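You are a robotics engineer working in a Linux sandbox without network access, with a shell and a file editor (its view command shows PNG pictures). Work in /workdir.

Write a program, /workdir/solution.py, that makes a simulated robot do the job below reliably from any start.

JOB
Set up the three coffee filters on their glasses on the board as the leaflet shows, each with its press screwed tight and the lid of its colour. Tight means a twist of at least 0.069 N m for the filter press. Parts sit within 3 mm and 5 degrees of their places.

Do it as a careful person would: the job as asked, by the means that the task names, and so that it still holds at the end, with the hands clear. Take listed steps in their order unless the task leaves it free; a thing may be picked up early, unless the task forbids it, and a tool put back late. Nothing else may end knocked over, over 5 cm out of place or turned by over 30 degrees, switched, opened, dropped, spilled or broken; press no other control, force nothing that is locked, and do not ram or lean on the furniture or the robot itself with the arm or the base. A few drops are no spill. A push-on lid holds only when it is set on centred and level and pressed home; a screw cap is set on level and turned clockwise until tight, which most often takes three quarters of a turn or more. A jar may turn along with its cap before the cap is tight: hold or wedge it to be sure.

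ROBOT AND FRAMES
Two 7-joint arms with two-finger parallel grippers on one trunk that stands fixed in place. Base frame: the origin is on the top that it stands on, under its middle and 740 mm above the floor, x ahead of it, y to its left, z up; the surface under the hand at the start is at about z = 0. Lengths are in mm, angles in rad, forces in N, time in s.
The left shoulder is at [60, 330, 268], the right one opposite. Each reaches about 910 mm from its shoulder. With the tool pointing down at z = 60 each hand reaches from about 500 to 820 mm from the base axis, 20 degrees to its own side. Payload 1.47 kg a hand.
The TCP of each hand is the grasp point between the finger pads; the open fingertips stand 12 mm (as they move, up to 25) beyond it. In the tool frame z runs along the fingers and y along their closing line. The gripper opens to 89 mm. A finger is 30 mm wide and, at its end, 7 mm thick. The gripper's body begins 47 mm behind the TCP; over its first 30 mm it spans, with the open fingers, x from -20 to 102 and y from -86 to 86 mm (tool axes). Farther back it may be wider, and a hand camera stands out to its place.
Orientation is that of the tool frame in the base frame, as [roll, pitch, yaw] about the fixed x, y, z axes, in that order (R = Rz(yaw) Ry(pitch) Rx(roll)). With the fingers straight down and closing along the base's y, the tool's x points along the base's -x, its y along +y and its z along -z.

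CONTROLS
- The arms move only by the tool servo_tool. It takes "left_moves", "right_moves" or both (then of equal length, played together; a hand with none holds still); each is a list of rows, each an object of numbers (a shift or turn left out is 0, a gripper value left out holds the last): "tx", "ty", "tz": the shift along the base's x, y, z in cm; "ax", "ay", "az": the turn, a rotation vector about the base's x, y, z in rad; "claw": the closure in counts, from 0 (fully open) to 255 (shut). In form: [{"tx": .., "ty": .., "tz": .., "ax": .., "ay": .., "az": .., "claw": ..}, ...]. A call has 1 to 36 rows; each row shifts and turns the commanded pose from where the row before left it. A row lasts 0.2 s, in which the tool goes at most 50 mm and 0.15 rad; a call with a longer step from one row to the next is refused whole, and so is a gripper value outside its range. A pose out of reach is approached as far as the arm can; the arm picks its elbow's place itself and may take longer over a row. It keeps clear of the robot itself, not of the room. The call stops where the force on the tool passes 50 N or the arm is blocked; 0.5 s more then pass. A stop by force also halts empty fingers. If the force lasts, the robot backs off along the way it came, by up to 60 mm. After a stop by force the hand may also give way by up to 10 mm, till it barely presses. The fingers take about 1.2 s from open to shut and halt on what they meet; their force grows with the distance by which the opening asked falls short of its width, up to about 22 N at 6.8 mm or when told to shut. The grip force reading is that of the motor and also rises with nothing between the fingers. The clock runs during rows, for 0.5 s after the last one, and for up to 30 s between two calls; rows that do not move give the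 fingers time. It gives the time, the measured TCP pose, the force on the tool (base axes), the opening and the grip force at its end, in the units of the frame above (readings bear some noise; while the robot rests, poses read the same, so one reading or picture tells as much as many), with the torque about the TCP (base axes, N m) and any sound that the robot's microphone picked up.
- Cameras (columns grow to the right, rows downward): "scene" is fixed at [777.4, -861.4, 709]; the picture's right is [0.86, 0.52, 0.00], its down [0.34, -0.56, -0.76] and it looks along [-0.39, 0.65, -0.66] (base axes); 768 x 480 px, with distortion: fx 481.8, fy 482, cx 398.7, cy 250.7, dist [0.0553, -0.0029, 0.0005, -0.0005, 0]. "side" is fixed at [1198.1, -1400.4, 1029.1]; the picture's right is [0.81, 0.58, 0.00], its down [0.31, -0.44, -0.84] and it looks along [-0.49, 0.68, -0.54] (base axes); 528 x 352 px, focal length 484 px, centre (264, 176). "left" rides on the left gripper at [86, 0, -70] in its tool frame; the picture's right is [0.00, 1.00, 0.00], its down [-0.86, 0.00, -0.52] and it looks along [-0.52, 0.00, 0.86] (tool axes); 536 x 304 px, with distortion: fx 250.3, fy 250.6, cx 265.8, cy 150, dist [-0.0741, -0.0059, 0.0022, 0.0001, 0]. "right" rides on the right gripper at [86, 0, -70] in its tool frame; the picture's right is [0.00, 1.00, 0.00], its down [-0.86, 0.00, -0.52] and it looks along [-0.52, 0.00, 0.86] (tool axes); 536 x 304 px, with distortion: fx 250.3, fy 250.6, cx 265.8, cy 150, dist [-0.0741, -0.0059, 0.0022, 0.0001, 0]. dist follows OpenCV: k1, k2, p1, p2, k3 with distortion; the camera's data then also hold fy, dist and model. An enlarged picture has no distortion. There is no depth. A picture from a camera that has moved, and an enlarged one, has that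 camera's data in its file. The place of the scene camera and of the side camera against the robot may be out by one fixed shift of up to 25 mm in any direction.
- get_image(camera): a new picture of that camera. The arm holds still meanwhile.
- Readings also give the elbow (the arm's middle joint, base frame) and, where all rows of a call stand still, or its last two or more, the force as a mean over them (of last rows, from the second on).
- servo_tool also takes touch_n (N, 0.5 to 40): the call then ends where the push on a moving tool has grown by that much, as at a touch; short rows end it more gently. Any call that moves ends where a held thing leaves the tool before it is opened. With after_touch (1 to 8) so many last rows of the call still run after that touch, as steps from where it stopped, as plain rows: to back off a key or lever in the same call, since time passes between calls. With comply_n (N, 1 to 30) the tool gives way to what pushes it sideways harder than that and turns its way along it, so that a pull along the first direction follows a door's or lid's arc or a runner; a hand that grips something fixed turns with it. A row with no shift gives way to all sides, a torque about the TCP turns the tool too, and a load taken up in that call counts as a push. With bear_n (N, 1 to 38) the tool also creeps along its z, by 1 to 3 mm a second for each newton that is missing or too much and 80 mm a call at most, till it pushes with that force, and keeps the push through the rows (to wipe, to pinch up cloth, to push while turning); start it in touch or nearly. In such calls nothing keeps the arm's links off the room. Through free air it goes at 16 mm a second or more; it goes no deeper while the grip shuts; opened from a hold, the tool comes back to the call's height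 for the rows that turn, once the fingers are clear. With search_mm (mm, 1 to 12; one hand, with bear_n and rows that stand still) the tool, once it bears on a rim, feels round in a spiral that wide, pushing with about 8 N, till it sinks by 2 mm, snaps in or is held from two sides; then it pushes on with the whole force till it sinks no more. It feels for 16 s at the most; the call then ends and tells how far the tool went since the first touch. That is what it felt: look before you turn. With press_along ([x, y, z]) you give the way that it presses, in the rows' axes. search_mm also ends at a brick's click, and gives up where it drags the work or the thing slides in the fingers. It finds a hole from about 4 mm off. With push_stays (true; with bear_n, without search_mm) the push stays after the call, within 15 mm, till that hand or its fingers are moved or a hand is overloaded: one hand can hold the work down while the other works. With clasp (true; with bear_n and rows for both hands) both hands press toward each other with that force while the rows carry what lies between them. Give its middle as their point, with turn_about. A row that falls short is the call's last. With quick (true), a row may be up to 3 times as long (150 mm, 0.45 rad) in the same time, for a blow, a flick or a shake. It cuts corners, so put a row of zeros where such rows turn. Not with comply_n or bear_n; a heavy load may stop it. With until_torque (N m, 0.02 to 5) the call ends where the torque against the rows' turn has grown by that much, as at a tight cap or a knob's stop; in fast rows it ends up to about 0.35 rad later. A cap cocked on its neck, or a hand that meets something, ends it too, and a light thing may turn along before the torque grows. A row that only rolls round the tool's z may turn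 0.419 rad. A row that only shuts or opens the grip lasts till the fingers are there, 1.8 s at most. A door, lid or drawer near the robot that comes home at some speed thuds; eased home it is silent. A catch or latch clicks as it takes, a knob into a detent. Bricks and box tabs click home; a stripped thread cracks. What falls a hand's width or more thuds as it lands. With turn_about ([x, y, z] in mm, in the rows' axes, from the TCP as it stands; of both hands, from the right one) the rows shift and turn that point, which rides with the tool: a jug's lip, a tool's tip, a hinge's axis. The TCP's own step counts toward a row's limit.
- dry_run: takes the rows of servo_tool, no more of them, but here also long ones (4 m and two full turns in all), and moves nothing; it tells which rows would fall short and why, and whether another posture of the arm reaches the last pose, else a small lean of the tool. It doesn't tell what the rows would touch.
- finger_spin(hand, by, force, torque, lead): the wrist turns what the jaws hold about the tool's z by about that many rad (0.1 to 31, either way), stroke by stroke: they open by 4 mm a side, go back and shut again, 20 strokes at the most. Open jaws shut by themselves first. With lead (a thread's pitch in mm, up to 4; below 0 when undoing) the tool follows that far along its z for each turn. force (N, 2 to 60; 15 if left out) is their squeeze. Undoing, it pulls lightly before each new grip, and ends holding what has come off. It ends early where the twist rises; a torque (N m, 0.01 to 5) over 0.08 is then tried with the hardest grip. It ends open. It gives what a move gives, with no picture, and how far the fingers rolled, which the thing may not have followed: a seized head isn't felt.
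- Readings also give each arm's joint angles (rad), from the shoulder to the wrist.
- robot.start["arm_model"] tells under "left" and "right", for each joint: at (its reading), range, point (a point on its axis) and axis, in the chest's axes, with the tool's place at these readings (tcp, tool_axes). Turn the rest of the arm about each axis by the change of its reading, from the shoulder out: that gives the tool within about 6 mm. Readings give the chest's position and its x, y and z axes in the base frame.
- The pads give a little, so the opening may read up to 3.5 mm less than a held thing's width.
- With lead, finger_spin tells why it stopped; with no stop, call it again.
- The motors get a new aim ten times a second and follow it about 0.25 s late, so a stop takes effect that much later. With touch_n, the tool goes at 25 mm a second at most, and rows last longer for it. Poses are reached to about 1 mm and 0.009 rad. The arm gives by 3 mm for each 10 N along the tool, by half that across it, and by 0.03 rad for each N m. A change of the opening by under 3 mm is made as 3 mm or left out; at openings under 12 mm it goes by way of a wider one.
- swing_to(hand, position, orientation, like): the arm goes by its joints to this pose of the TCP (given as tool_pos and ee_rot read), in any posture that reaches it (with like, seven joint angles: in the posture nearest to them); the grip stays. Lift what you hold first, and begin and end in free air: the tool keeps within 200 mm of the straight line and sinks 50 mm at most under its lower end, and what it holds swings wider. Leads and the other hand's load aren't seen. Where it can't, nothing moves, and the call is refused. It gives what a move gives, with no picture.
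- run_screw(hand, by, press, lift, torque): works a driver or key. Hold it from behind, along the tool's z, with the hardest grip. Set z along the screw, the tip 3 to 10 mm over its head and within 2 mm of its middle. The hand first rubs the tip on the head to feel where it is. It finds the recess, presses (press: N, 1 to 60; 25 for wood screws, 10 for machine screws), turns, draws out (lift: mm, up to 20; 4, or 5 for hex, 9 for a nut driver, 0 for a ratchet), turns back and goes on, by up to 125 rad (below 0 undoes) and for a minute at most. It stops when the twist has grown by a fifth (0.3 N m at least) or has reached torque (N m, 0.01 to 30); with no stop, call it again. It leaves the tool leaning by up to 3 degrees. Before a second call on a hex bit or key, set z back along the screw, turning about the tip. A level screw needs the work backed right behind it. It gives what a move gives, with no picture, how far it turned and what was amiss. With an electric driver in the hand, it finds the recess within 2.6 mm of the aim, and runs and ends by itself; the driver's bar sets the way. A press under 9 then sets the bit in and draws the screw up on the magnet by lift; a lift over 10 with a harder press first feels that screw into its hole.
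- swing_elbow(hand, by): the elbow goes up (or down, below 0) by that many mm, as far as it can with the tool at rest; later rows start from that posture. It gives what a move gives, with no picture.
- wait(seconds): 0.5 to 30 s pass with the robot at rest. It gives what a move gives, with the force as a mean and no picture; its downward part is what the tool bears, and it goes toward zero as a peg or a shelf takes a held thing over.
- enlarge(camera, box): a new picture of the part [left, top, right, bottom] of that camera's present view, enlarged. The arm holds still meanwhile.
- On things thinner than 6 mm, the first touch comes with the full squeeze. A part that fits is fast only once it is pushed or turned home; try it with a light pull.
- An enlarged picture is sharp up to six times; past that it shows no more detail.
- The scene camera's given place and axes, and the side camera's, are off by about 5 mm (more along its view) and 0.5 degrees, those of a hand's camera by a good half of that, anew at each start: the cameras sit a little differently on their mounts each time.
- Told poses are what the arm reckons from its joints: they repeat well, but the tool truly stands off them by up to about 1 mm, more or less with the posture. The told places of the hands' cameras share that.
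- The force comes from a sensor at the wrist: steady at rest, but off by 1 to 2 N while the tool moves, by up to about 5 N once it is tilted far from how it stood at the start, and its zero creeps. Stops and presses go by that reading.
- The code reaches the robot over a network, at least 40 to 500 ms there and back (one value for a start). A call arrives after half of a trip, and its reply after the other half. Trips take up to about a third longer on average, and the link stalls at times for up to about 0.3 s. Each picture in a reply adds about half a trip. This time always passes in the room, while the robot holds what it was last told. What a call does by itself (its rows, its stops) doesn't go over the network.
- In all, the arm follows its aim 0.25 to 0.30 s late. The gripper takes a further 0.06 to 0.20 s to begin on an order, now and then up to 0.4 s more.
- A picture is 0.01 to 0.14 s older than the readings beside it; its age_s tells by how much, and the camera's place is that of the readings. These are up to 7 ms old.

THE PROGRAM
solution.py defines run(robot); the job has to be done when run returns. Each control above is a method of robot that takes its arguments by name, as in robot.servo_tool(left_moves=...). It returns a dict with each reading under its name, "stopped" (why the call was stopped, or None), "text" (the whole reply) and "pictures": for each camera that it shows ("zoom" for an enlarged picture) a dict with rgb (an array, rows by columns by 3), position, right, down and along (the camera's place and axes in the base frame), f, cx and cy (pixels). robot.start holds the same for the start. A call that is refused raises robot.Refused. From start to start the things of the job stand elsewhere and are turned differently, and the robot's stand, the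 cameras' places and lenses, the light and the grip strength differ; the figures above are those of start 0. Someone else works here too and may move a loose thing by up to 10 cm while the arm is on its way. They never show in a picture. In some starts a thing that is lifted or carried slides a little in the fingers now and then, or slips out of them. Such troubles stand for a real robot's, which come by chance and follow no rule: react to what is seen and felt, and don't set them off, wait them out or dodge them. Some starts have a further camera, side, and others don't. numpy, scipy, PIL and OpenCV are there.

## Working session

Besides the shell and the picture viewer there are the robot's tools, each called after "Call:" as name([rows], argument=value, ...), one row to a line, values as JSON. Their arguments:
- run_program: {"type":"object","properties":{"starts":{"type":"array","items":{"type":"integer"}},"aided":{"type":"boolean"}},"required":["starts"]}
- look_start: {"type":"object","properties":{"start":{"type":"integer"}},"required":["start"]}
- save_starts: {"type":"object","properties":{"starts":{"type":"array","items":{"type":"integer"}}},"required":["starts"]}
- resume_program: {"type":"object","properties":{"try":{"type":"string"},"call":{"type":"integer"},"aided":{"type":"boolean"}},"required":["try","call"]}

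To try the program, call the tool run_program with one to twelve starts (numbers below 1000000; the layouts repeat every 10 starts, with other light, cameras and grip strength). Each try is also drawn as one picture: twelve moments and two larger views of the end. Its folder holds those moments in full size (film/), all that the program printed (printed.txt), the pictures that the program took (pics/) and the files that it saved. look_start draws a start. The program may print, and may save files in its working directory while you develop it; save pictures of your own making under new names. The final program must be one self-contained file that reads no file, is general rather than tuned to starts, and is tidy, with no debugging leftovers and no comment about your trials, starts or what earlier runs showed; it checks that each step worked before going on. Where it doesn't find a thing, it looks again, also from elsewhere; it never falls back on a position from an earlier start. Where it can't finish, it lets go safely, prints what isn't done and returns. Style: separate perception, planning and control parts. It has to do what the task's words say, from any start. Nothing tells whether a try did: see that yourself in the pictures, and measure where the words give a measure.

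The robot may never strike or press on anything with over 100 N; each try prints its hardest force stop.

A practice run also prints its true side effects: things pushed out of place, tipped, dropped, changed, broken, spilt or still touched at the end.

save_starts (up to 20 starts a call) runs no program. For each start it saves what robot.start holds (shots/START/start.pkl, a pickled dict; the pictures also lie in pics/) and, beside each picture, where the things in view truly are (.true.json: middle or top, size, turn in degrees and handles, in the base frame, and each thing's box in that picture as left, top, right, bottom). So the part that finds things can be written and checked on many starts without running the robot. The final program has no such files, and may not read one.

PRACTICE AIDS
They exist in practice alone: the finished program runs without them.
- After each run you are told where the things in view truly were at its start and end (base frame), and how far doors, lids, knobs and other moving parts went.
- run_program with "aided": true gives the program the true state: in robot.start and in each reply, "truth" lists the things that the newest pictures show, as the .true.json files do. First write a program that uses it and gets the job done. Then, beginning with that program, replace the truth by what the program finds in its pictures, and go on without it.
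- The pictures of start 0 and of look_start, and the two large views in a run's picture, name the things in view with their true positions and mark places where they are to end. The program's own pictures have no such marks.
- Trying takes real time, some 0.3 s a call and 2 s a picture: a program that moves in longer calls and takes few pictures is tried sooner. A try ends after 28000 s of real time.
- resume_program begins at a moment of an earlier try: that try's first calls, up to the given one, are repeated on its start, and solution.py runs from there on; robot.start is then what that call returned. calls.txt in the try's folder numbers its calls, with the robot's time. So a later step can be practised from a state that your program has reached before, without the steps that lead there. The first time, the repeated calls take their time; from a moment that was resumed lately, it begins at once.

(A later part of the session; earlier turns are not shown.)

```bash
cd /workdir && ls && wc -l src/*.py dev/*.py && cat src/10_head.py src/20_shapes.py src/30_view.py
```

```text
dev
pics
runs
shots
solution.py
src
start0
tmp
   55 src/10_head.py
   88 src/20_shapes.py
   95 src/30_view.py
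  246 src/40_kin.py
  313 src/50_plan.py
    2 dev/am3.py
   52 dev/base.py
   29 dev/cam0.py
   29 dev/col.py
   32 dev/dry.py
   26 dev/e1.py
   36 dev/e2.py
   32 dev/e3.py
   31 dev/e4.py
   17 dev/e5.py
   23 dev/e6.py
   27 dev/e7.py
   19 dev/e8.py
   26 dev/e9.py
   63 dev/exp.py
   47 dev/feas.py
   35 dev/kin0.py
   27 dev/layouts.py
   29 dev/lib.py
 1379 total
"""Sets up three coffee filters on their glasses on the serving board.

The file has four parts: the shapes of the things, perception (pictures to places),
planning (places to postures and routes) and control (postures to robot calls).
The job at the end ties them together. Lengths are in mm, angles in rad.
"""
import heapq
from dataclasses import dataclass, field, replace
from functools import cached_property

import cv2
import numpy as np
from scipy import ndimage
from scipy.optimize import least_squares
from scipy.spatial.transform import Rotation

HANDS = ("left", "right")
UP = np.array([0.0, 0.0, 1.0])


def turn(rotvec):
    return Rotation.from_rotvec(rotvec).as_matrix()


def turn_between(start, end):
    """The rotation vector, in base axes, that takes one orientation to another."""
    return Rotation.from_matrix(end @ np.swapaxes(start, -1, -2)).as_rotvec()


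def unit(v):
    v = np.asarray(v, float)
    return v / np.linalg.norm(v, axis=-1, keepdims=True)


def heading(yaw):
    return np.stack([np.cos(yaw), np.sin(yaw), np.zeros_like(yaw, dtype=float)], -1)


def wrap(angle):
    return (angle + np.pi) % (2 * np.pi) - np.pi


def frame_along(axis):
    """Axes, as columns, whose third one is this one."""
    first = unit(np.cross([0.0, 1.0, 0.0] if abs(axis[1]) < 0.9 else [1.0, 0.0, 0.0], axis))
    return np.column_stack([first, np.cross(axis, first), axis])


def tool_axes(yaw, tilt):
    """Fingers down, camera toward yaw; tilt leans the fingertips toward the camera's side."""
    yaw, tilt = np.broadcast_arrays(np.asarray(yaw, float), np.asarray(tilt, float))
    ahead, c, s = heading(yaw), np.cos(tilt)[..., None], np.sin(tilt)[..., None]
    return np.stack([c * ahead + s * UP, np.cross(ahead, UP), s * ahead - c * UP], -1)


# ======================================================================================
# The things of the job
# ======================================================================================

@dataclass(frozen=True)
class Shape:
    """A round thing. Pairs are (radius, height over its foot)."""
    name: str
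    outline: tuple              # its outer side, from the foot up
    rims: tuple                 # the circles that show as edges
    hull: tuple                 # upright cylinders that cover it
    seat: float = 0.0           # the height of its foot once it is in place
    width: float = 0.0          # between the pads
    lowest_grip: float = 0.0    # how far down the pads may reach
    grip_depth: float = 0.0     # from the fingertips back to where its axis crosses the pads

    @property
    def height(self):
        return self.outline[-1][1]

    @property
    def radius(self):
        return max(r for r, _ in self.outline)

    def radius_at(self, z):
        radii, heights = np.array(self.outline, float).T
        return np.interp(z, heights + 1e-3 * np.arange(len(radii)), radii, 0, 0)


RING = Shape("ring", ((29, 0), (29, 8)), ((29, 0), (29, 8), (25, 8)), ((29, 8),), 20)
GLASS = Shape("glass", ((22, 0), (27, 75)), ((22, 0), (19.5, 10), (27, 75), (24.5, 75)), ((27, 75),),
              20, 53, 43, 14)
CUP = Shape("cup", ((20.5, 0), (22, 1.5), (22, 6), (30, 6), (30, 9), (24.2, 9), (24.2, 54)),
            ((30, 6), (30, 9), (24.2, 9), (24.2, 54), (21.5, 54)), ((30, 9), (24.5, 54)), 89, 48, 24, 14)
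PRESS = Shape("press", ((20, 0), (20, 3), (5.2, 3), (5.2, 17), (4, 17), (4, 35), (9.5, 35), (9.5, 46)),
              ((20, 0), (20, 3), (9.5, 35), (9.5, 46)), ((20, 3), (9.5, 46)), 114, 19, 35, 5)
LID = Shape("lid", ((18, 0), (20.2, 2), (20.2, 6), (26, 6), (26, 8), (23.3, 9), (22.9, 15), (21.2, 20),
                    (17.3, 25), (8, 28.5), (8, 41)),
            ((26, 6), (26, 8), (23.3, 9), (8, 28.5), (8, 40)), ((26, 28), (8, 41)), 137, 16, 31, 5)
STEPS = (GLASS, CUP, PRESS, LID)
COLOURS = ("red", "gold", "blue")

BOARD_HALF = np.array([150.0, 50.0])
RING_SPACING = 90.0
LEAFLET_WIDTH, LEAFLET_SLANT, LEAFLET_LEAN, LEAFLET_DEPTH = 420.0, 297.0, 0.483, 193.0


@dataclass(eq=False)
class Thing:
    shape: Shape
    colour: str
    foot: np.ndarray
    axis: np.ndarray = field(default_factory=lambda: UP)

    def at(self, height):
        return self.foot + np.multiply.outer(height, self.axis)

    @property
    def middle(self):
        return self.at(self.shape.height / 2)

    @property
    def top(self):
        return self.at(self.shape.height)

    def __str__(self):
        return f"{self.colour} {self.shape.name}" if self.colour in COLOURS else self.shape.name


@dataclass
class Leaflet:
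    """foot is the middle of its lower edge, yaw the way that its lines run."""
    foot: np.ndarray
    yaw: float

    @property
    def back(self):
        return heading(self.yaw + np.pi / 2)

    @property
    def normal(self):
        return np.sin(LEAFLET_LEAN) * UP - np.cos(LEAFLET_LEAN) * self.back

    def at(self, right, up):
        slant = np.sin(LEAFLET_LEAN) * self.back + np.cos(LEAFLET_LEAN) * UP
        return self.foot + np.multiply.outer(right, heading(self.yaw)) + np.multiply.outer(up, slant)


# ======================================================================================
# Perception: pictures and their colours
# ======================================================================================

class View:
    """A picture with the camera that took it. axes holds right, down and along as rows."""

    def __init__(self, picture):
        self.rgb = np.ascontiguousarray(picture["rgb"][..., :3])
        self.position = np.array(picture["position"], float)
        self.axes = Rotation.from_matrix([picture["right"], picture["down"], picture["along"]]).as_matrix()
        self.focal = np.array([picture["f"], picture.get("fy", picture["f"])], float)
        self.centre = np.array([picture["cx"], picture["cy"]], float)
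        self.lens = np.array(picture.get("dist", np.zeros(5)), float)
        self.size = np.array(self.rgb.shape[1::-1])

    def project(self, points):
        return self.pixels((points - self.position) @ self.axes.T)

    def pixels(self, local):
        """Where points given in the camera's own axes show."""
        depth = np.maximum(local[..., 2], 1e-3)
        x, y = local[..., 0] / depth, local[..., 1] / depth
        r2 = np.minimum(x * x + y * y, 2.5)
        k1, k2, p1, p2, k3 = self.lens
        gain = 1 + r2 * (k1 + r2 * (k2 + r2 * k3))
        bent = np.stack([x * gain + 2 * p1 * x * y + p2 * (r2 + 2 * x * x),
                         y * gain + 2 * p2 * x * y + p1 * (r2 + 2 * y * y)], -1)
        return np.clip(bent * self.focal + self.centre, -1e4, 1e4)

    def shows(self, pixels, border=0):
        return np.all((pixels >= border) & (pixels <= self.size - 1 - border), -1)

    def pixels_per_mm(self, point):
        return self.focal[0] / max((point - self.position) @ self.axes[2], 20.0)

    def read(self, image, points):
        """An image's values where these points show; NaN outside the picture."""
        return sample(image, self.project(points))

    @cached_property
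    def light(self):
        return np.log(cv2.GaussianBlur(self.rgb.astype(np.float32), (0, 0), 0.6) + 10)

    @cached_property
    def paint(self):
        """For each kind of surface, how much each pixel looks like it (0 to 1).

        Tints are taken against the green of the table, which cancels the camera's colour cast.
        """
        level = self.light[..., 1]
        warm, cool = self.light[..., 0] - level, self.light[..., 2] - level
        green = (warm < -0.15) & (warm > -0.6) & (cool < -0.04) & (cool > -0.45) & (level > 4)
        table = [np.median(c[green]) for c in (warm, cool, level)] if green.mean() > 0.04 else [-0.27, -0.17, 4.95]
        warm, cool, level = warm - table[0], cool - table[1], level - table[2]
        pale = 0.85 * warm + 0.53 * cool
        tinted = ramp(np.abs(0.53 * warm - 0.85 * cool), 0.12, 0.2)
        return {
            "table": (1 - ramp(pale, 0.07, 0.13)) * (1 - tinted) * ramp(pale, -0.6, -0.5) * ramp(level, -1.3, -1.0),
            "pale": ramp(pale, 0.03, 0.16) * (1 - ramp(pale, 0.5, 0.6)) * (1 - tinted) * ramp(level, -0.8, -0.5),
            "red": ramp(warm, 0.85, 1.1) * ramp(cool, -1.1, -0.9),
            "gold": ramp(-cool, 0.6, 0.9) * ramp(warm, 0.1, 0.25) * (1 - ramp(warm, 0.8, 0.95)),
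            "blue": ramp(cool, 0.35, 0.5) * (1 - ramp(warm, -0.1, 0.1)),
            "wood": ramp(warm, 0.4, 0.5) * (1 - ramp(warm, 1.0, 1.15)) * (1 - ramp(cool, 0.1, 0.2))
            * (1 - ramp(level, -0.1, 0.1))}


def ramp(value, low, high):
    return np.clip((value - low) / (high - low), 0, 1).astype(np.float32)


def sample(image, pixels):
    flat = pixels.reshape(-1, 2).astype(np.float32)
    padded = np.resize(flat, (len(flat) // 1000 + 1, 1000, 2))
    values = cv2.remap(image, padded, None, cv2.INTER_LINEAR, borderValue=(np.nan,) * 4)
    return values.reshape(-1, *image.shape[2:])[:len(flat)].reshape(pixels.shape[:-1] + image.shape[2:])


def ground_grid(step, reach=1100):
    x, y = np.meshgrid(np.arange(-reach / 2, reach, step), np.arange(-reach, reach, step), indexing="ij")
    return np.stack([x, y, np.zeros_like(x)], -1).astype(float)


def table_outline(views):
    """The corners of the convex patch of table that these views show."""
    ground = ground_grid(10)
    seen = np.any([view.read(view.paint["table"], ground) > 0.5 for view in views], 0)
    seen = ndimage.binary_opening(seen, np.ones((5, 5)))
    if not seen.any():
        return np.zeros((0, 3))
    patches = ndimage.label(ndimage.binary_dilation(seen, iterations=12))[0]
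    points = ground[seen & (patches == np.argmax(np.bincount(patches[seen])))]
    return points[cv2.convexHull(points[:, :2].astype(np.float32), returnPoints=False).ravel()]
```

```bash
cd /workdir && cat src/40_kin.py
```

```text
# ======================================================================================
# Planning: kinematics, obstacles, routes
# ======================================================================================

FULL_GAP = 88.9
CAMERA_IN_TOOL = np.array([86.0, 0.0, -70.0])
CAMERA_AXES = np.array([[0.0, 1.0, 0.0], [-0.856, 0.0, -0.517], [-0.517, 0.0, 0.856]])


def fingertip_reach(gap):
    """How far the fingertips stand beyond the TCP at this opening."""
    return np.sqrt(55.0 ** 2 - (gap / 2 - 9.0) ** 2) - 29.9


def hand_spheres(gap):
    """Spheres (x, y, z, radius) that cover the hand, in the tool frame."""
    tip, half = fingertip_reach(gap), gap / 2
    spheres = [(0, 0, -175, 46), (86, 0, -70, 22), (66, 0, -98, 15), (46, 0, -124, 15), (-42, 0, -104, 26)]
    for side in (-1, 1):
        for x in (-11, 0, 11):
            spheres += [(x, side * (half + 3.5), tip - 5, 5), (x, side * (half + 4), tip - 15, 6),
                        (x, side * (half + 6), tip - 27, 7)]
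        spheres += [(0, side * (half + 12), tip - 42, 15), (0, side * (half + 26), tip - 60, 16),
                    (0, side * (half / 2 + 31), tip / 2 - 76, 16), (0, side * 18, -68, 22),
                    (0, side * 26, -100, 40), (0, side * 16, -132, 42)]
    return np.array(spheres, float)


class Arm:
    """Batched kinematics of one arm, from the model that the robot gives."""

    def __init__(self, model, chest):
        self.lower, self.upper = np.array(model["range"], float).T
        self.points = np.array(model["point"], float) + chest
        self.axes = unit(model["axis"])
        self.tcp = np.array(model["tcp"], float) + chest
        self.tool = Rotation.from_matrix(np.array(model["tool_axes"], float).T).as_matrix()
        self.points, self.axes, self.tcp, self.tool = (
            x[0] for x in self._chain(-np.array([model["at"]], float)))
        self.shoulder = self.points[0]
        self.sense = np.sign(self.axes[0, 2])

    def _chain(self, q):
        rot, shift = np.broadcast_to(np.eye(3), (len(q), 3, 3)), np.zeros((len(q), 3))
        points, axes = [], []
        for point, axis, angle in zip(self.points, self.axes, q.T):
            points.append(rot @ point + shift)
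            axes.append(rot @ axis)
            cross = np.cross(np.eye(3), axis)
            rot = rot @ (np.eye(3) + np.sin(angle)[:, None, None] * cross
                         + (1 - np.cos(angle))[:, None, None] * (cross @ cross))
            shift = points[-1] - rot @ point
        return np.stack(points, 1), np.stack(axes, 1), rot @ self.tcp + shift, rot @ self.tool

    def pose(self, q):
        _, _, position, axes = self._chain(np.atleast_2d(q))
        return (position, axes) if np.ndim(q) == 2 else (position[0], axes[0])

    def jacobian(self, q):
        """Tool speed by joint speed, in metres and rad, with the tool's pose."""
        points, axes, position, tool = self._chain(q)
        columns = np.concatenate([np.cross(axes, position[:, None] - points) / 1000, axes], 2)
        return columns.transpose(0, 2, 1), position, tool

    def follow(self, q, position, axes, steps=4, weights=np.ones(7)):
        """The least joint motion to these poses, as the servo makes it, and whether it gets there."""
        for _ in range(steps):
            jac, at, tool = self.jacobian(q)
            miss = np.concatenate([(position - at) / 1000, turn_between(tool, axes)], 1)
            weighted = (jac * weights).transpose(0, 2, 1)
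            damping = (1e-6 + 0.02 * np.sum(miss ** 2, 1))[:, None, None] * np.eye(6)
            step = (weighted @ np.linalg.solve(jac @ weighted + damping, miss[..., None]))[..., 0]
            q = q + step / np.maximum(1, np.abs(step).max(1, keepdims=True) / 0.4)
        at, tool = self.pose(q)
        there = (np.linalg.norm(position - at, axis=1) < 1) & (np.linalg.norm(turn_between(tool, axes), axis=1) < 0.01)
        return q, there

    def solve(self, position, axes, swivel=0.0):
        """Elbow-up postures for these poses; swivel is the upper arm's twist."""
        position, axes = np.atleast_2d(position), np.reshape(axes, (-1, 3, 3))
        flange = position - 247 * axes[:, :, 2] - self.shoulder
        bearing = np.arctan2(flange[:, 1], flange[:, 0])
        ahead = heading(bearing)
        lean = np.arctan2(np.sum(axes[:, :, 2] * ahead, 1), -axes[:, 2, 2])
        out = np.hypot(flange[:, 0], flange[:, 1]) - 76 * np.cos(lean)
        up = flange[:, 2] - 76 * np.sin(lean)
        upper, fore = 297.7, 351.2
        span = np.clip(np.hypot(out, up), 140, 645)
        bend = np.arccos((span ** 2 - upper ** 2 - fore ** 2) / (2 * upper * fore))
        q = np.zeros((len(position), 7))
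        q[:, 2] = swivel
        q[:, 0] = self.sense * bearing - 0.8 * q[:, 2]
        q[:, 1] = np.arctan2(out, up) - np.arctan2(fore * np.sin(bend), upper + fore * np.cos(bend)) - 0.177
        q[:, 3] = bend + 0.4
        q[:, 5] = np.pi - lean - q[:, 1] - q[:, 3]
        side = np.cross(ahead, UP)
        q[:, 6] = self.sense * np.arctan2(np.sum(axes[:, :, 1] * ahead, 1), np.sum(axes[:, :, 1] * side, 1)) * -1
        q, _ = self.follow(q, position, axes, 8, np.array([1, 1, 0.01, 1, 1, 1, 1]))
        q, there = self.follow(q, position, axes, 6)
        q[:, 6] = wrap(q[:, 6])
        return q, there & self.within_limits(q)

    def within_limits(self, q):
        inside = np.all((q > self.lower + 0.1) & (q < self.upper - 0.1), -1)
        return inside & (q[..., 3] > 0.62)

    def agility(self, q):
        """The smallest singular value of the Jacobian: near zero the servo cannot follow."""
        return np.linalg.svd(self.jacobian(q)[0], compute_uv=False)[:, -1]

    def spheres(self, q, tool_spheres):
        """Centres and radii of the links' spheres, and those of the hand's."""
        points, _, position, axes = self._chain(q)
        shoulder, upper, elbow, wrist, flange = (points[:, i] for i in (1, 2, 3, 5, 6))
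        links = [(shoulder + (upper - shoulder) * 0.3, 80), (shoulder + (upper - shoulder) * 0.65, 65),
                 (elbow, 85), (elbow + (wrist - elbow) * 0.25, 90), (elbow + (wrist - elbow) * 0.5, 70),
                 (elbow + (wrist - elbow) * 0.75, 70), (wrist, 75), (flange - 85 * axes[:, :, 2], 58),
                 (flange - 35 * axes[:, :, 2], 50)]
        hand = position[:, None] + tool_spheres[:, :3] @ axes.transpose(0, 2, 1)
        return ((np.stack([c for c, _ in links], 1), np.array([r for _, r in links], float)),
                (hand, tool_spheres[:, 3]))


def _outside(*excess):
    """Signed distance to a body, given how far a point is beyond each of its pairs of faces."""
    return np.sqrt(sum(np.maximum(e, 0) ** 2 for e in excess)) + np.minimum(np.maximum.reduce(excess), 0)


def upright_cylinder(centre, radius, top):
    return lambda p: _outside(np.hypot(p[..., 0] - centre[0], p[..., 1] - centre[1]) - radius, p[..., 2] - top)


def box(centre, yaw, half):
    axes = turn(UP * yaw)
    return lambda p: _outside(*np.moveaxis(np.abs((p - centre) @ axes) - half, -1, 0))


def capsule(start, end, radius):
    start, along = np.array(start, float), np.array(end, float) - start

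    def distance(p):
        share = np.clip((p - start) @ along / (along @ along + 1e-9), 0, 1)
        return np.linalg.norm(p - start - share[..., None] * along, axis=-1) - radius
    return distance


def half_space(point, normal):
    return lambda p: (p - point) @ normal


def intersection(*bodies):
    return lambda p: np.maximum.reduce([body(p) for body in bodies])


def balls(centres, radii):
    def distance(p):
        squared = np.sum(p ** 2, -1)[..., None] - 2 * p @ centres.T + np.sum(centres ** 2, -1)
        return (np.sqrt(np.maximum(squared, 0)) - radii).min(-1)
    return distance


def distance_to(bodies, points):
    return np.minimum.reduce([body(points) for body in bodies])


MAST = [upright_cylinder((0, 0), 51, 44), upright_cylinder((0, 0), 40, 90),
        box(np.array([-26.0, 0, 91]), 0.0, np.array([96, 28, 13])),
        capsule((-3, 0, 100), (-165, 0, 710), 22), capsule((-165, 0, 750), (-130, 0, 860), 70)]


class Space:
    """What one arm, with what its hand holds, has to keep clear of."""

    def __init__(self, arm, bodies, gap=FULL_GAP, load=None):
        self.arm, self.bodies = arm, bodies
        self.tool = hand_spheres(gap) if load is None else np.vstack([hand_spheres(gap), load])
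        self.own_base = upright_cylinder(arm.shoulder, 64, 335)

    def clearance(self, q):
        """The least distance of the hand to anything; the links count as 10 mm thicker."""
        (links, link_radii), (hand, hand_radii) = self.arm.spheres(q, self.tool)
        centres, radii = np.concatenate([links, hand], 1), np.concatenate([link_radii + 10, hand_radii])
        nearest = (distance_to(self.bodies, centres[:, 1:]) - radii[1:]).min(1)
        own = (self.own_base(centres[:, 6:]) - radii[6:]).min(1)
        folded = np.linalg.norm(centres[:, 6:, None] - links[:, None, :2], axis=-1) - radii[6:, None] - 55
        return np.minimum.reduce([nearest, own, folded.min((1, 2))])

    def slide(self, q, shift, spacing=15.0):
        """Moves the tool in a straight line as the servo would: end postures and least clearance."""
        position, axes = self.arm.pose(q)
        count = int(np.ceil(np.linalg.norm(shift, axis=-1).max() / spacing))
        least = self.clearance(q)
        for share in np.arange(1, count + 1) / max(count, 1):
            q, there = self.arm.follow(q, position + share * shift, axes, 2)
            least = np.where(there & self.arm.within_limits(q), np.minimum(least, self.clearance(q)), -99.0)
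        return q, least

    def route(self, start, goal, margin=25.0):
        """Postures that lead from start to goal on straight joint paths, or None."""
        ends = np.array([start, goal])
        end_room = np.minimum(self.clearance(ends) - 2, margin)
        end_places = self.arm.pose(ends)[0]

        def passable(a, b):
            path = np.linspace(a, b, int(np.abs(b - a).max() / 0.03) + 3)
            places = self.arm.pose(path)[0]
            away = np.linalg.norm(places[:, None] - end_places, axis=-1)
            needed = np.minimum((end_room + 0.15 * away).min(1), margin)
            chord = capsule(places[0], places[-1], 0)(places).max()
            sag = min(places[0, 2], places[-1, 2]) - places[:, 2].min()
            return chord < 170 and sag < 35 and np.all(self.clearance(path) >= needed)

        if passable(start, goal):
            return [goal]
        nodes = np.vstack([ends, self._stepping_stones(start, goal, margin)])
        cost = np.linalg.norm((nodes[:, None] - nodes) * [1.5, 1.5, 1, 1, 0.6, 0.6, 0.4], axis=-1) + 0.4
        queue, done = [(0.0, 0.0, [0])], set()
        for _ in range(1500):
            if not queue:
                break
            _, spent, path = heapq.heappop(queue)
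            if path[-1] in done or (len(path) > 1 and not passable(nodes[path[-2]], nodes[path[-1]])):
                continue
            if path[-1] == 1:
                return list(nodes[path[1:]])
            done.add(path[-1])
            for i in set(range(len(nodes))) - done:
                so_far = spent + cost[path[-1], i]
                heapq.heappush(queue, (so_far + (cost[i, 1] if i != 1 else 0), so_far, path + [i]))
        return None

    def _stepping_stones(self, start, goal, margin):
        """Free postures over and beside the way from start to goal."""
        between = np.linspace(start, goal, 5)
        position, axes = self.arm.pose(between)
        outward = unit((position - self.arm.shoulder) * [1, 1, 0])
        stones = [between[1:-1]]
        for lift in (0, 50, 110, 190, 290):
            for out in (0, -90, 90):
                q, there = self.arm.follow(between, position + lift * UP + out * outward, axes, 12)
                if lift or out:
                    stones.append(q[there & self.arm.within_limits(q)])
        stones = np.vstack(stones)
        return stones[self.clearance(stones) > margin]
```

```bash
cd /workdir && cat src/50_plan.py
```

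```text
# ======================================================================================
# Planning: what is known, and the postures for looking, moving parts and turning
# ======================================================================================

@dataclass(eq=False)
class Station:
    """One ring of the board, followed in stack by the parts that stand in it."""
    stack: list
    colour: str = ""
    tight: bool = False

    def holds(self, shape):
        return any(thing.shape is shape for thing in self.stack)

    def seat(self, shape):
        """Where the foot of the next part belongs."""
        below = [thing for thing in self.stack if thing.shape is not PRESS][-1]
        return np.append(below.foot[:2], shape.seat)


@dataclass
class World:
    table: np.ndarray           # corners of the table as far as it has been seen
    open_air: np.ndarray        # points that the robot filled at the start
    leaflet: Leaflet = None
    stations: list = field(default_factory=list)
    loose: list = field(default_factory=list)
    mapped: bool = False        # whether the things on the table are known

    def wall(self):
        """A wall may stand along any edge of the table, till the leaflet shows which is the far one."""
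        yaws = np.arange(72) * np.pi / 36
        if self.leaflet:
            yaws = self.leaflet.yaw + np.pi / 2 + np.linspace(-0.5, 0.5, 21)
        outward = heading(yaws)
        limits = (np.vstack([self.table, self.open_air]) @ outward.T).max(0) + 15
        return lambda p: (limits - p @ outward.T).min(-1)

    def tall_bodies(self):
        if not self.leaflet:
            return list(MAST)
        leaflet, height = self.leaflet, LEAFLET_SLANT * np.cos(LEAFLET_LEAN)
        stand = box(leaflet.foot + leaflet.back * LEAFLET_DEPTH / 2, leaflet.yaw,
                    np.array([LEAFLET_WIDTH / 2 + 8, LEAFLET_DEPTH / 2 + 8, height + 6]))
        return MAST + [intersection(stand, half_space(leaflet.foot + 6 * leaflet.normal, leaflet.normal))]

    def bodies(self, without=()):
        bodies = self.tall_bodies() + [self.wall()]
        if not self.mapped:
            return bodies + [half_space(UP * (150 if self.leaflet else 280), UP)]
        ends = self.stations[0].stack[0].foot, self.stations[-1].stack[0].foot
        along = ends[1] - ends[0]
        bodies.append(box((ends[0] + ends[1]) / 2 * [1, 1, 0], np.arctan2(along[1], along[0]),
                          np.append(BOARD_HALF, RING.seat)))
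        for thing in self.things():
            if thing in without:
                continue
            if thing.axis[2] > 0.98:
                bodies += [upright_cylinder(thing.foot, r, thing.foot[2] + top) for r, top in thing.shape.hull]
            else:
                bodies.append(capsule(thing.at(12), thing.at(thing.shape.height - 12), thing.shape.radius + 3))
        return bodies + [half_space(np.zeros(3), UP)]

    def things(self):
        return self.loose + [thing for station in self.stations for thing in station.stack]


@dataclass
class Hold:
    """How a part sits between the pads: the hand's tilt when the part is upright, and its foot (tool frame)."""
    shape: Shape
    tilt: float
    foot: np.ndarray

    @classmethod
    def planned(cls, shape, tilt):
        """The part's axis crosses the pads near their lowest corner, which stays at its lowest grip."""
        up = np.array([np.sin(tilt), 0, -np.cos(tilt)])
        tip = fingertip_reach(shape.width)
        aside = -np.tanh(tilt / 0.3) * (7 if shape.grip_depth < 10 else 0)
        crossing = np.array([aside, 0, tip - shape.grip_depth])
        corner = np.array([-15 * np.sign(tilt), 0, tip])
        return cls(shape, tilt, crossing - up * ((crossing - corner) @ up + shape.lowest_grip))

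    @property
    def axis(self):
        return np.array([np.sin(self.tilt), 0, -np.cos(self.tilt)])

    def tool_pose(self, foot, yaw):
        """Where the tool is when the part stands upright on this point."""
        axes = tool_axes(yaw, self.tilt)
        return foot - axes @ self.foot, axes

    def thing(self, colour, position, axes):
        return Thing(self.shape, colour, position + axes @ self.foot, axes @ self.axis)

    def spheres(self):
        points = skin(Thing(self.shape, "", self.foot, self.axis))
        return np.column_stack([points, np.full(len(points), 3.0)])


def skin(thing):
    """Points all over a thing's outer side."""
    heights = np.linspace(1, thing.shape.height - 1, 4)
    radii = np.array([max(r for r, top in thing.shape.hull if top >= z) for z in heights])
    around = heading(np.arange(10) * np.pi / 5) @ frame_along(thing.axis).T
    return (thing.at(heights)[:, None] + radii[:, None, None] * around).reshape(-1, 3)


@dataclass
class Pick:
    side: str
    part: Thing
    hold: Hold
    yaw: float
    posture: np.ndarray     # from where the hand looks, and then goes in along its fingers
    lift: np.ndarray
    merit: float


@dataclass
class Place:
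    yaw: float
    posture: np.ndarray     # from where the hand sees both the part and its seat
    hover: float            # the height of the part's foot over the other stacks
    merit: float


class Planner:
    SWIVELS = (0.0, 0.6, -0.6, 1.2, -1.2)
    TILTS = np.radians([0, 15, 30, -15, 42, 52, -30, 62])
    AMPLE = 22.0            # clearance beyond which more is no gain
    LEAST = 3.0

    def __init__(self, world, arms):
        self.world, self.arms = world, arms

    def other_arm(self, side, posture):
        arm = self.arms[other(side)]
        (links, radii), _ = arm.spheres(posture[None], np.zeros((0, 4)))
        position, axes = arm.pose(posture)
        centres = np.vstack([links[0], position + np.array([[15, 0, -25], [15, 0, -95]]) @ axes.T])
        return [balls(centres, np.append(radii, [95, 100])), upright_cylinder(arm.shoulder, 64, 335)]

    def space(self, side, other_posture, gap=FULL_GAP, hold=None, without=()):
        bodies = self.world.bodies(without) + self.other_arm(side, other_posture)
        return Space(self.arms[side], bodies, gap, hold.spheres() if hold else None)

    def postures(self, side, position, axes, swivels=SWIVELS):
        """Postures for some of these poses, and the index of the pose for each."""
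        arm = self.arms[side]
        index = np.repeat(np.arange(len(axes)), len(swivels))
        position = np.broadcast_to(position, (len(axes), 3))
        q, found = arm.solve(position[index], axes[index], np.tile(swivels, len(axes)))
        q, index = q[found], index[found]
        agile = arm.agility(q) > 0.035 if len(q) else []
        return q[agile], index[agile]

    def merit(self, clearance, q, start):
        """Room counts most; then a short way, a plain elbow and a wrist far from its stops."""
        merit = (np.minimum(clearance, self.AMPLE) - 0.7 * travel(start, q) - 1.5 * np.abs(q[:, 2])
                 - 6 * np.maximum(np.abs(q[:, 6]) - 2.4, 0))
        return np.where(clearance >= self.LEAST, merit, -np.inf)

    def rest(self, side, posture):
        """A posture that leaves the table to the other arm."""
        arm, partner = self.arms[side], self.arms[other(side)]
        bearing, reach, height = (x.ravel() for x in np.meshgrid(np.radians(np.arange(-165, 166, 15)),
                                                                 (270, 340), (400, 480)))
        position = arm.shoulder * [1, 1, 0] + reach[:, None] * heading(bearing) + height[:, None] * UP
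        q, _ = self.postures(side, position, tool_axes(bearing, 0), (0.0, 0.6, -0.6))
        q = np.vstack([posture, q])
        work = [capsule(partner.shoulder + 250 * UP, thing.foot + 330 * UP, 0) for thing in self.world.things()]
        (links, radii), _ = arm.spheres(q, np.zeros((0, 4)))
        away = np.minimum((distance_to(work, links[:, 2:]) - radii[2:]).min(1), 230)
        room = Space(arm, self.world.bodies()).clearance(q)
        return q[np.argmax(away + 8 * np.minimum(room, 30) - 6 * travel(posture, q))]

    def viewpoints(self, side, other_posture, targets, distance, yaws, tilts, gap=FULL_GAP):
        """Free postures that aim the camera at one of the targets, with nothing tall in between."""
        index, yaw, tilt = (x.ravel() for x in np.meshgrid(np.arange(len(targets)), yaws, tilts))
        axes = tool_axes(yaw, tilt)
        camera = targets[index] - distance * axes @ CAMERA_AXES[2]
        q, which = self.postures(side, camera - axes @ CAMERA_IN_TOOL, axes, (0.0, 0.8, -0.8))
        if not len(q):
            return q
        free = self.space(side, other_posture, gap).clearance(q) > 25
        q, which = q[free], which[free]
        return q[self.in_sight(side, other_posture, camera[which], targets[index[which]])]

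    def in_sight(self, side, other_posture, cameras, points):
        blocks = (self.world.tall_bodies() + self.other_arm(side, other_posture)
                  + [upright_cylinder(self.arms[side].shoulder, 60, 335)])
        shares = np.linspace(0.1, 0.92, 11)[:, None]
        rays = cameras[..., None, :] + shares * (points - cameras)[..., None, :]
        return distance_to(blocks, rays).min(-1) > 8

    def pick(self, side, start, other_posture, part, tilt):
        """The best way for this hand to take a standing part with this tilt, or None."""
        hold, shape = Hold.planned(part.shape, tilt), part.shape
        yaws = np.radians(np.arange(0, 360, 12))
        position, axes = hold.tool_pose(part.foot, yaws)
        q, which = self.postures(side, position, axes)
        space = self.space(side, other_posture, open_gap(shape), without=[part])
        if len(q):
            free = space.clearance(q) >= self.LEAST
            q, which = q[free], which[free]
        if not len(q):
            return None
        fingers = axes[which][:, :, 2]
        backed, room = space.slide(q, -approach_length(hold) * fingers)
        lifts = np.stack([np.broadcast_to(LIFT * UP, fingers.shape), -LIFT * fingers])
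        path = skin(part) + UNSEAT * UP + np.linspace(0, 1, 7)[:, None, None, None, None] * lifts[:, :, None]
        loaded = distance_to(space.bodies, path).min((0, 3))
        lift_room = np.stack([space.slide(q, UNSEAT * UP + lift, 25)[1] for lift in lifts])
        lift_room = np.where(loaded >= min(loaded[:, 0].max() - 1, 5), lift_room, -99) + [[0.5], [0]]
        merit = self.merit(np.minimum(room, lift_room.max(0)), backed, start)
        best = np.argmax(merit)
        if merit[best] == -np.inf:
            return None
        return Pick(side, part, hold, yaws[which[best]], backed[best],
                    lifts[lift_room[:, best].argmax(), best], merit[best])

    def place(self, side, start, other_posture, hold, seat, below=(), without=()):
        """The best way to set the held part on this seat, or None. below is the stack under it."""
        yaws = np.radians(np.arange(0, 360, 12))
        position, axes = hold.tool_pose(seat, yaws)
        q, which = self.postures(side, position, axes)
        space = self.space(side, other_posture, release_gap(hold.shape), without=[*below, *without])
        if len(q):
            free = space.clearance(q) >= self.LEAST
            q, which = q[free], which[free]
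        if not len(q):
            return None
        tops = [thing.top[2] for station in self.world.stations for thing in station.stack]
        hover = max(max(tops) + 28, seat[2] + 60)
        q, room = space.slide(q, (hover - seat[2]) * UP, 20)
        camera = (CAMERA_IN_TOOL - hold.foot) @ tool_axes(0, hold.tilt).T + hover * UP
        sight = tool_axes(0, hold.tilt) @ [-np.sin(0.25), 0, np.cos(0.25)]
        target = below[-1].top[2] if below else seat[2]
        aside = np.clip(camera[0] + sight[0] / sight[2] * (target - camera[2]), 0, 110)
        q, more_room = space.slide(q, -aside * heading(yaws[which]), 25)
        loaded = self.space(side, other_posture, hold.shape.width, hold, without).clearance(q)
        merit = self.merit(np.minimum.reduce([room, more_room, loaded]), q, start)
        best = np.argmax(merit)
        return Place(yaws[which[best]], q[best], hover, merit[best]) if merit[best] > -np.inf else None

    def transfer(self, moves, starts, rests, busy):
        """Of these (part, station) pairs, the one to do next and its pick; or None.

        starts and rests give each arm's present and resting posture; busy is the arm that worked last.
        """
        best, best_merit = None, -np.inf
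        for part, station in moves:
            for tilt in self.TILTS:
                for side in (busy, other(busy)):
                    penalty = 6 * abs(tilt) + 2 * (side != busy)
                    if self.AMPLE - penalty - 3 <= best_merit:
                        continue
                    pick = self.pick(side, starts[side], rests[other(side)], part, tilt)
                    place = pick and self.place(side, pick.posture, rests[other(side)], pick.hold,
                                                station.seat(part.shape), station.stack, [part])
                    merit = min(pick.merit, place.merit) - penalty if place else -np.inf
                    if merit > best_merit:
                        best, best_merit = (pick, station), merit
            if best_merit > 9:
                break
        return best

    def turning(self, side, start, other_posture, station):
        """A posture over the press's knob, the tool's yaw there, and how far it can turn clockwise."""
        step = 0.2
        yaws = np.arange(-np.pi, np.pi, step)
        working = station.stack[-1].top + fingertip_reach(0) * UP
        q, which = self.postures(side, working, tool_axes(yaws, 0))
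        if not len(q):
            return None
        arm, space = self.arms[side], self.space(side, other_posture, 0, without=station.stack)
        above, room = space.slide(q, TURNING_HOVER * UP, 20)
        able, stroke = room > 12, np.zeros(len(q))
        for i in range(1, 24):
            q, there = arm.follow(q, working, tool_axes(yaws[which] - i * step, 0), 2)
            able &= there & (np.abs(q[:, 6]) < 2.75) & arm.within_limits(q) & (space.clearance(q) > 12)
            stroke += step * able
        merit = self.merit(room, above, start) + 8 * stroke
        best = np.argmax(np.where(stroke > 0.7, merit, -np.inf))
        return (above[best], yaws[which[best]], stroke[best]) if stroke[best] > 0.7 else None


UNSEAT, LIFT, TURNING_HOVER = 12.0, 70.0, 40.0


def other(side):
    return HANDS[side == HANDS[0]]


def travel(start, q):
    return np.abs((q - start) * [1.5, 1.5, 1, 1, 0.7, 0.7, 0.7]).max(-1)


def open_gap(shape):
    return shape.width + 17


def release_gap(shape):
    return shape.width + 14


def approach_length(hold):
    """How far back along its fingers the hand is clear of the part."""
    return 55.0 + 0.4 * hold.shape.radius + 20 * abs(np.sin(hold.tilt))
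```

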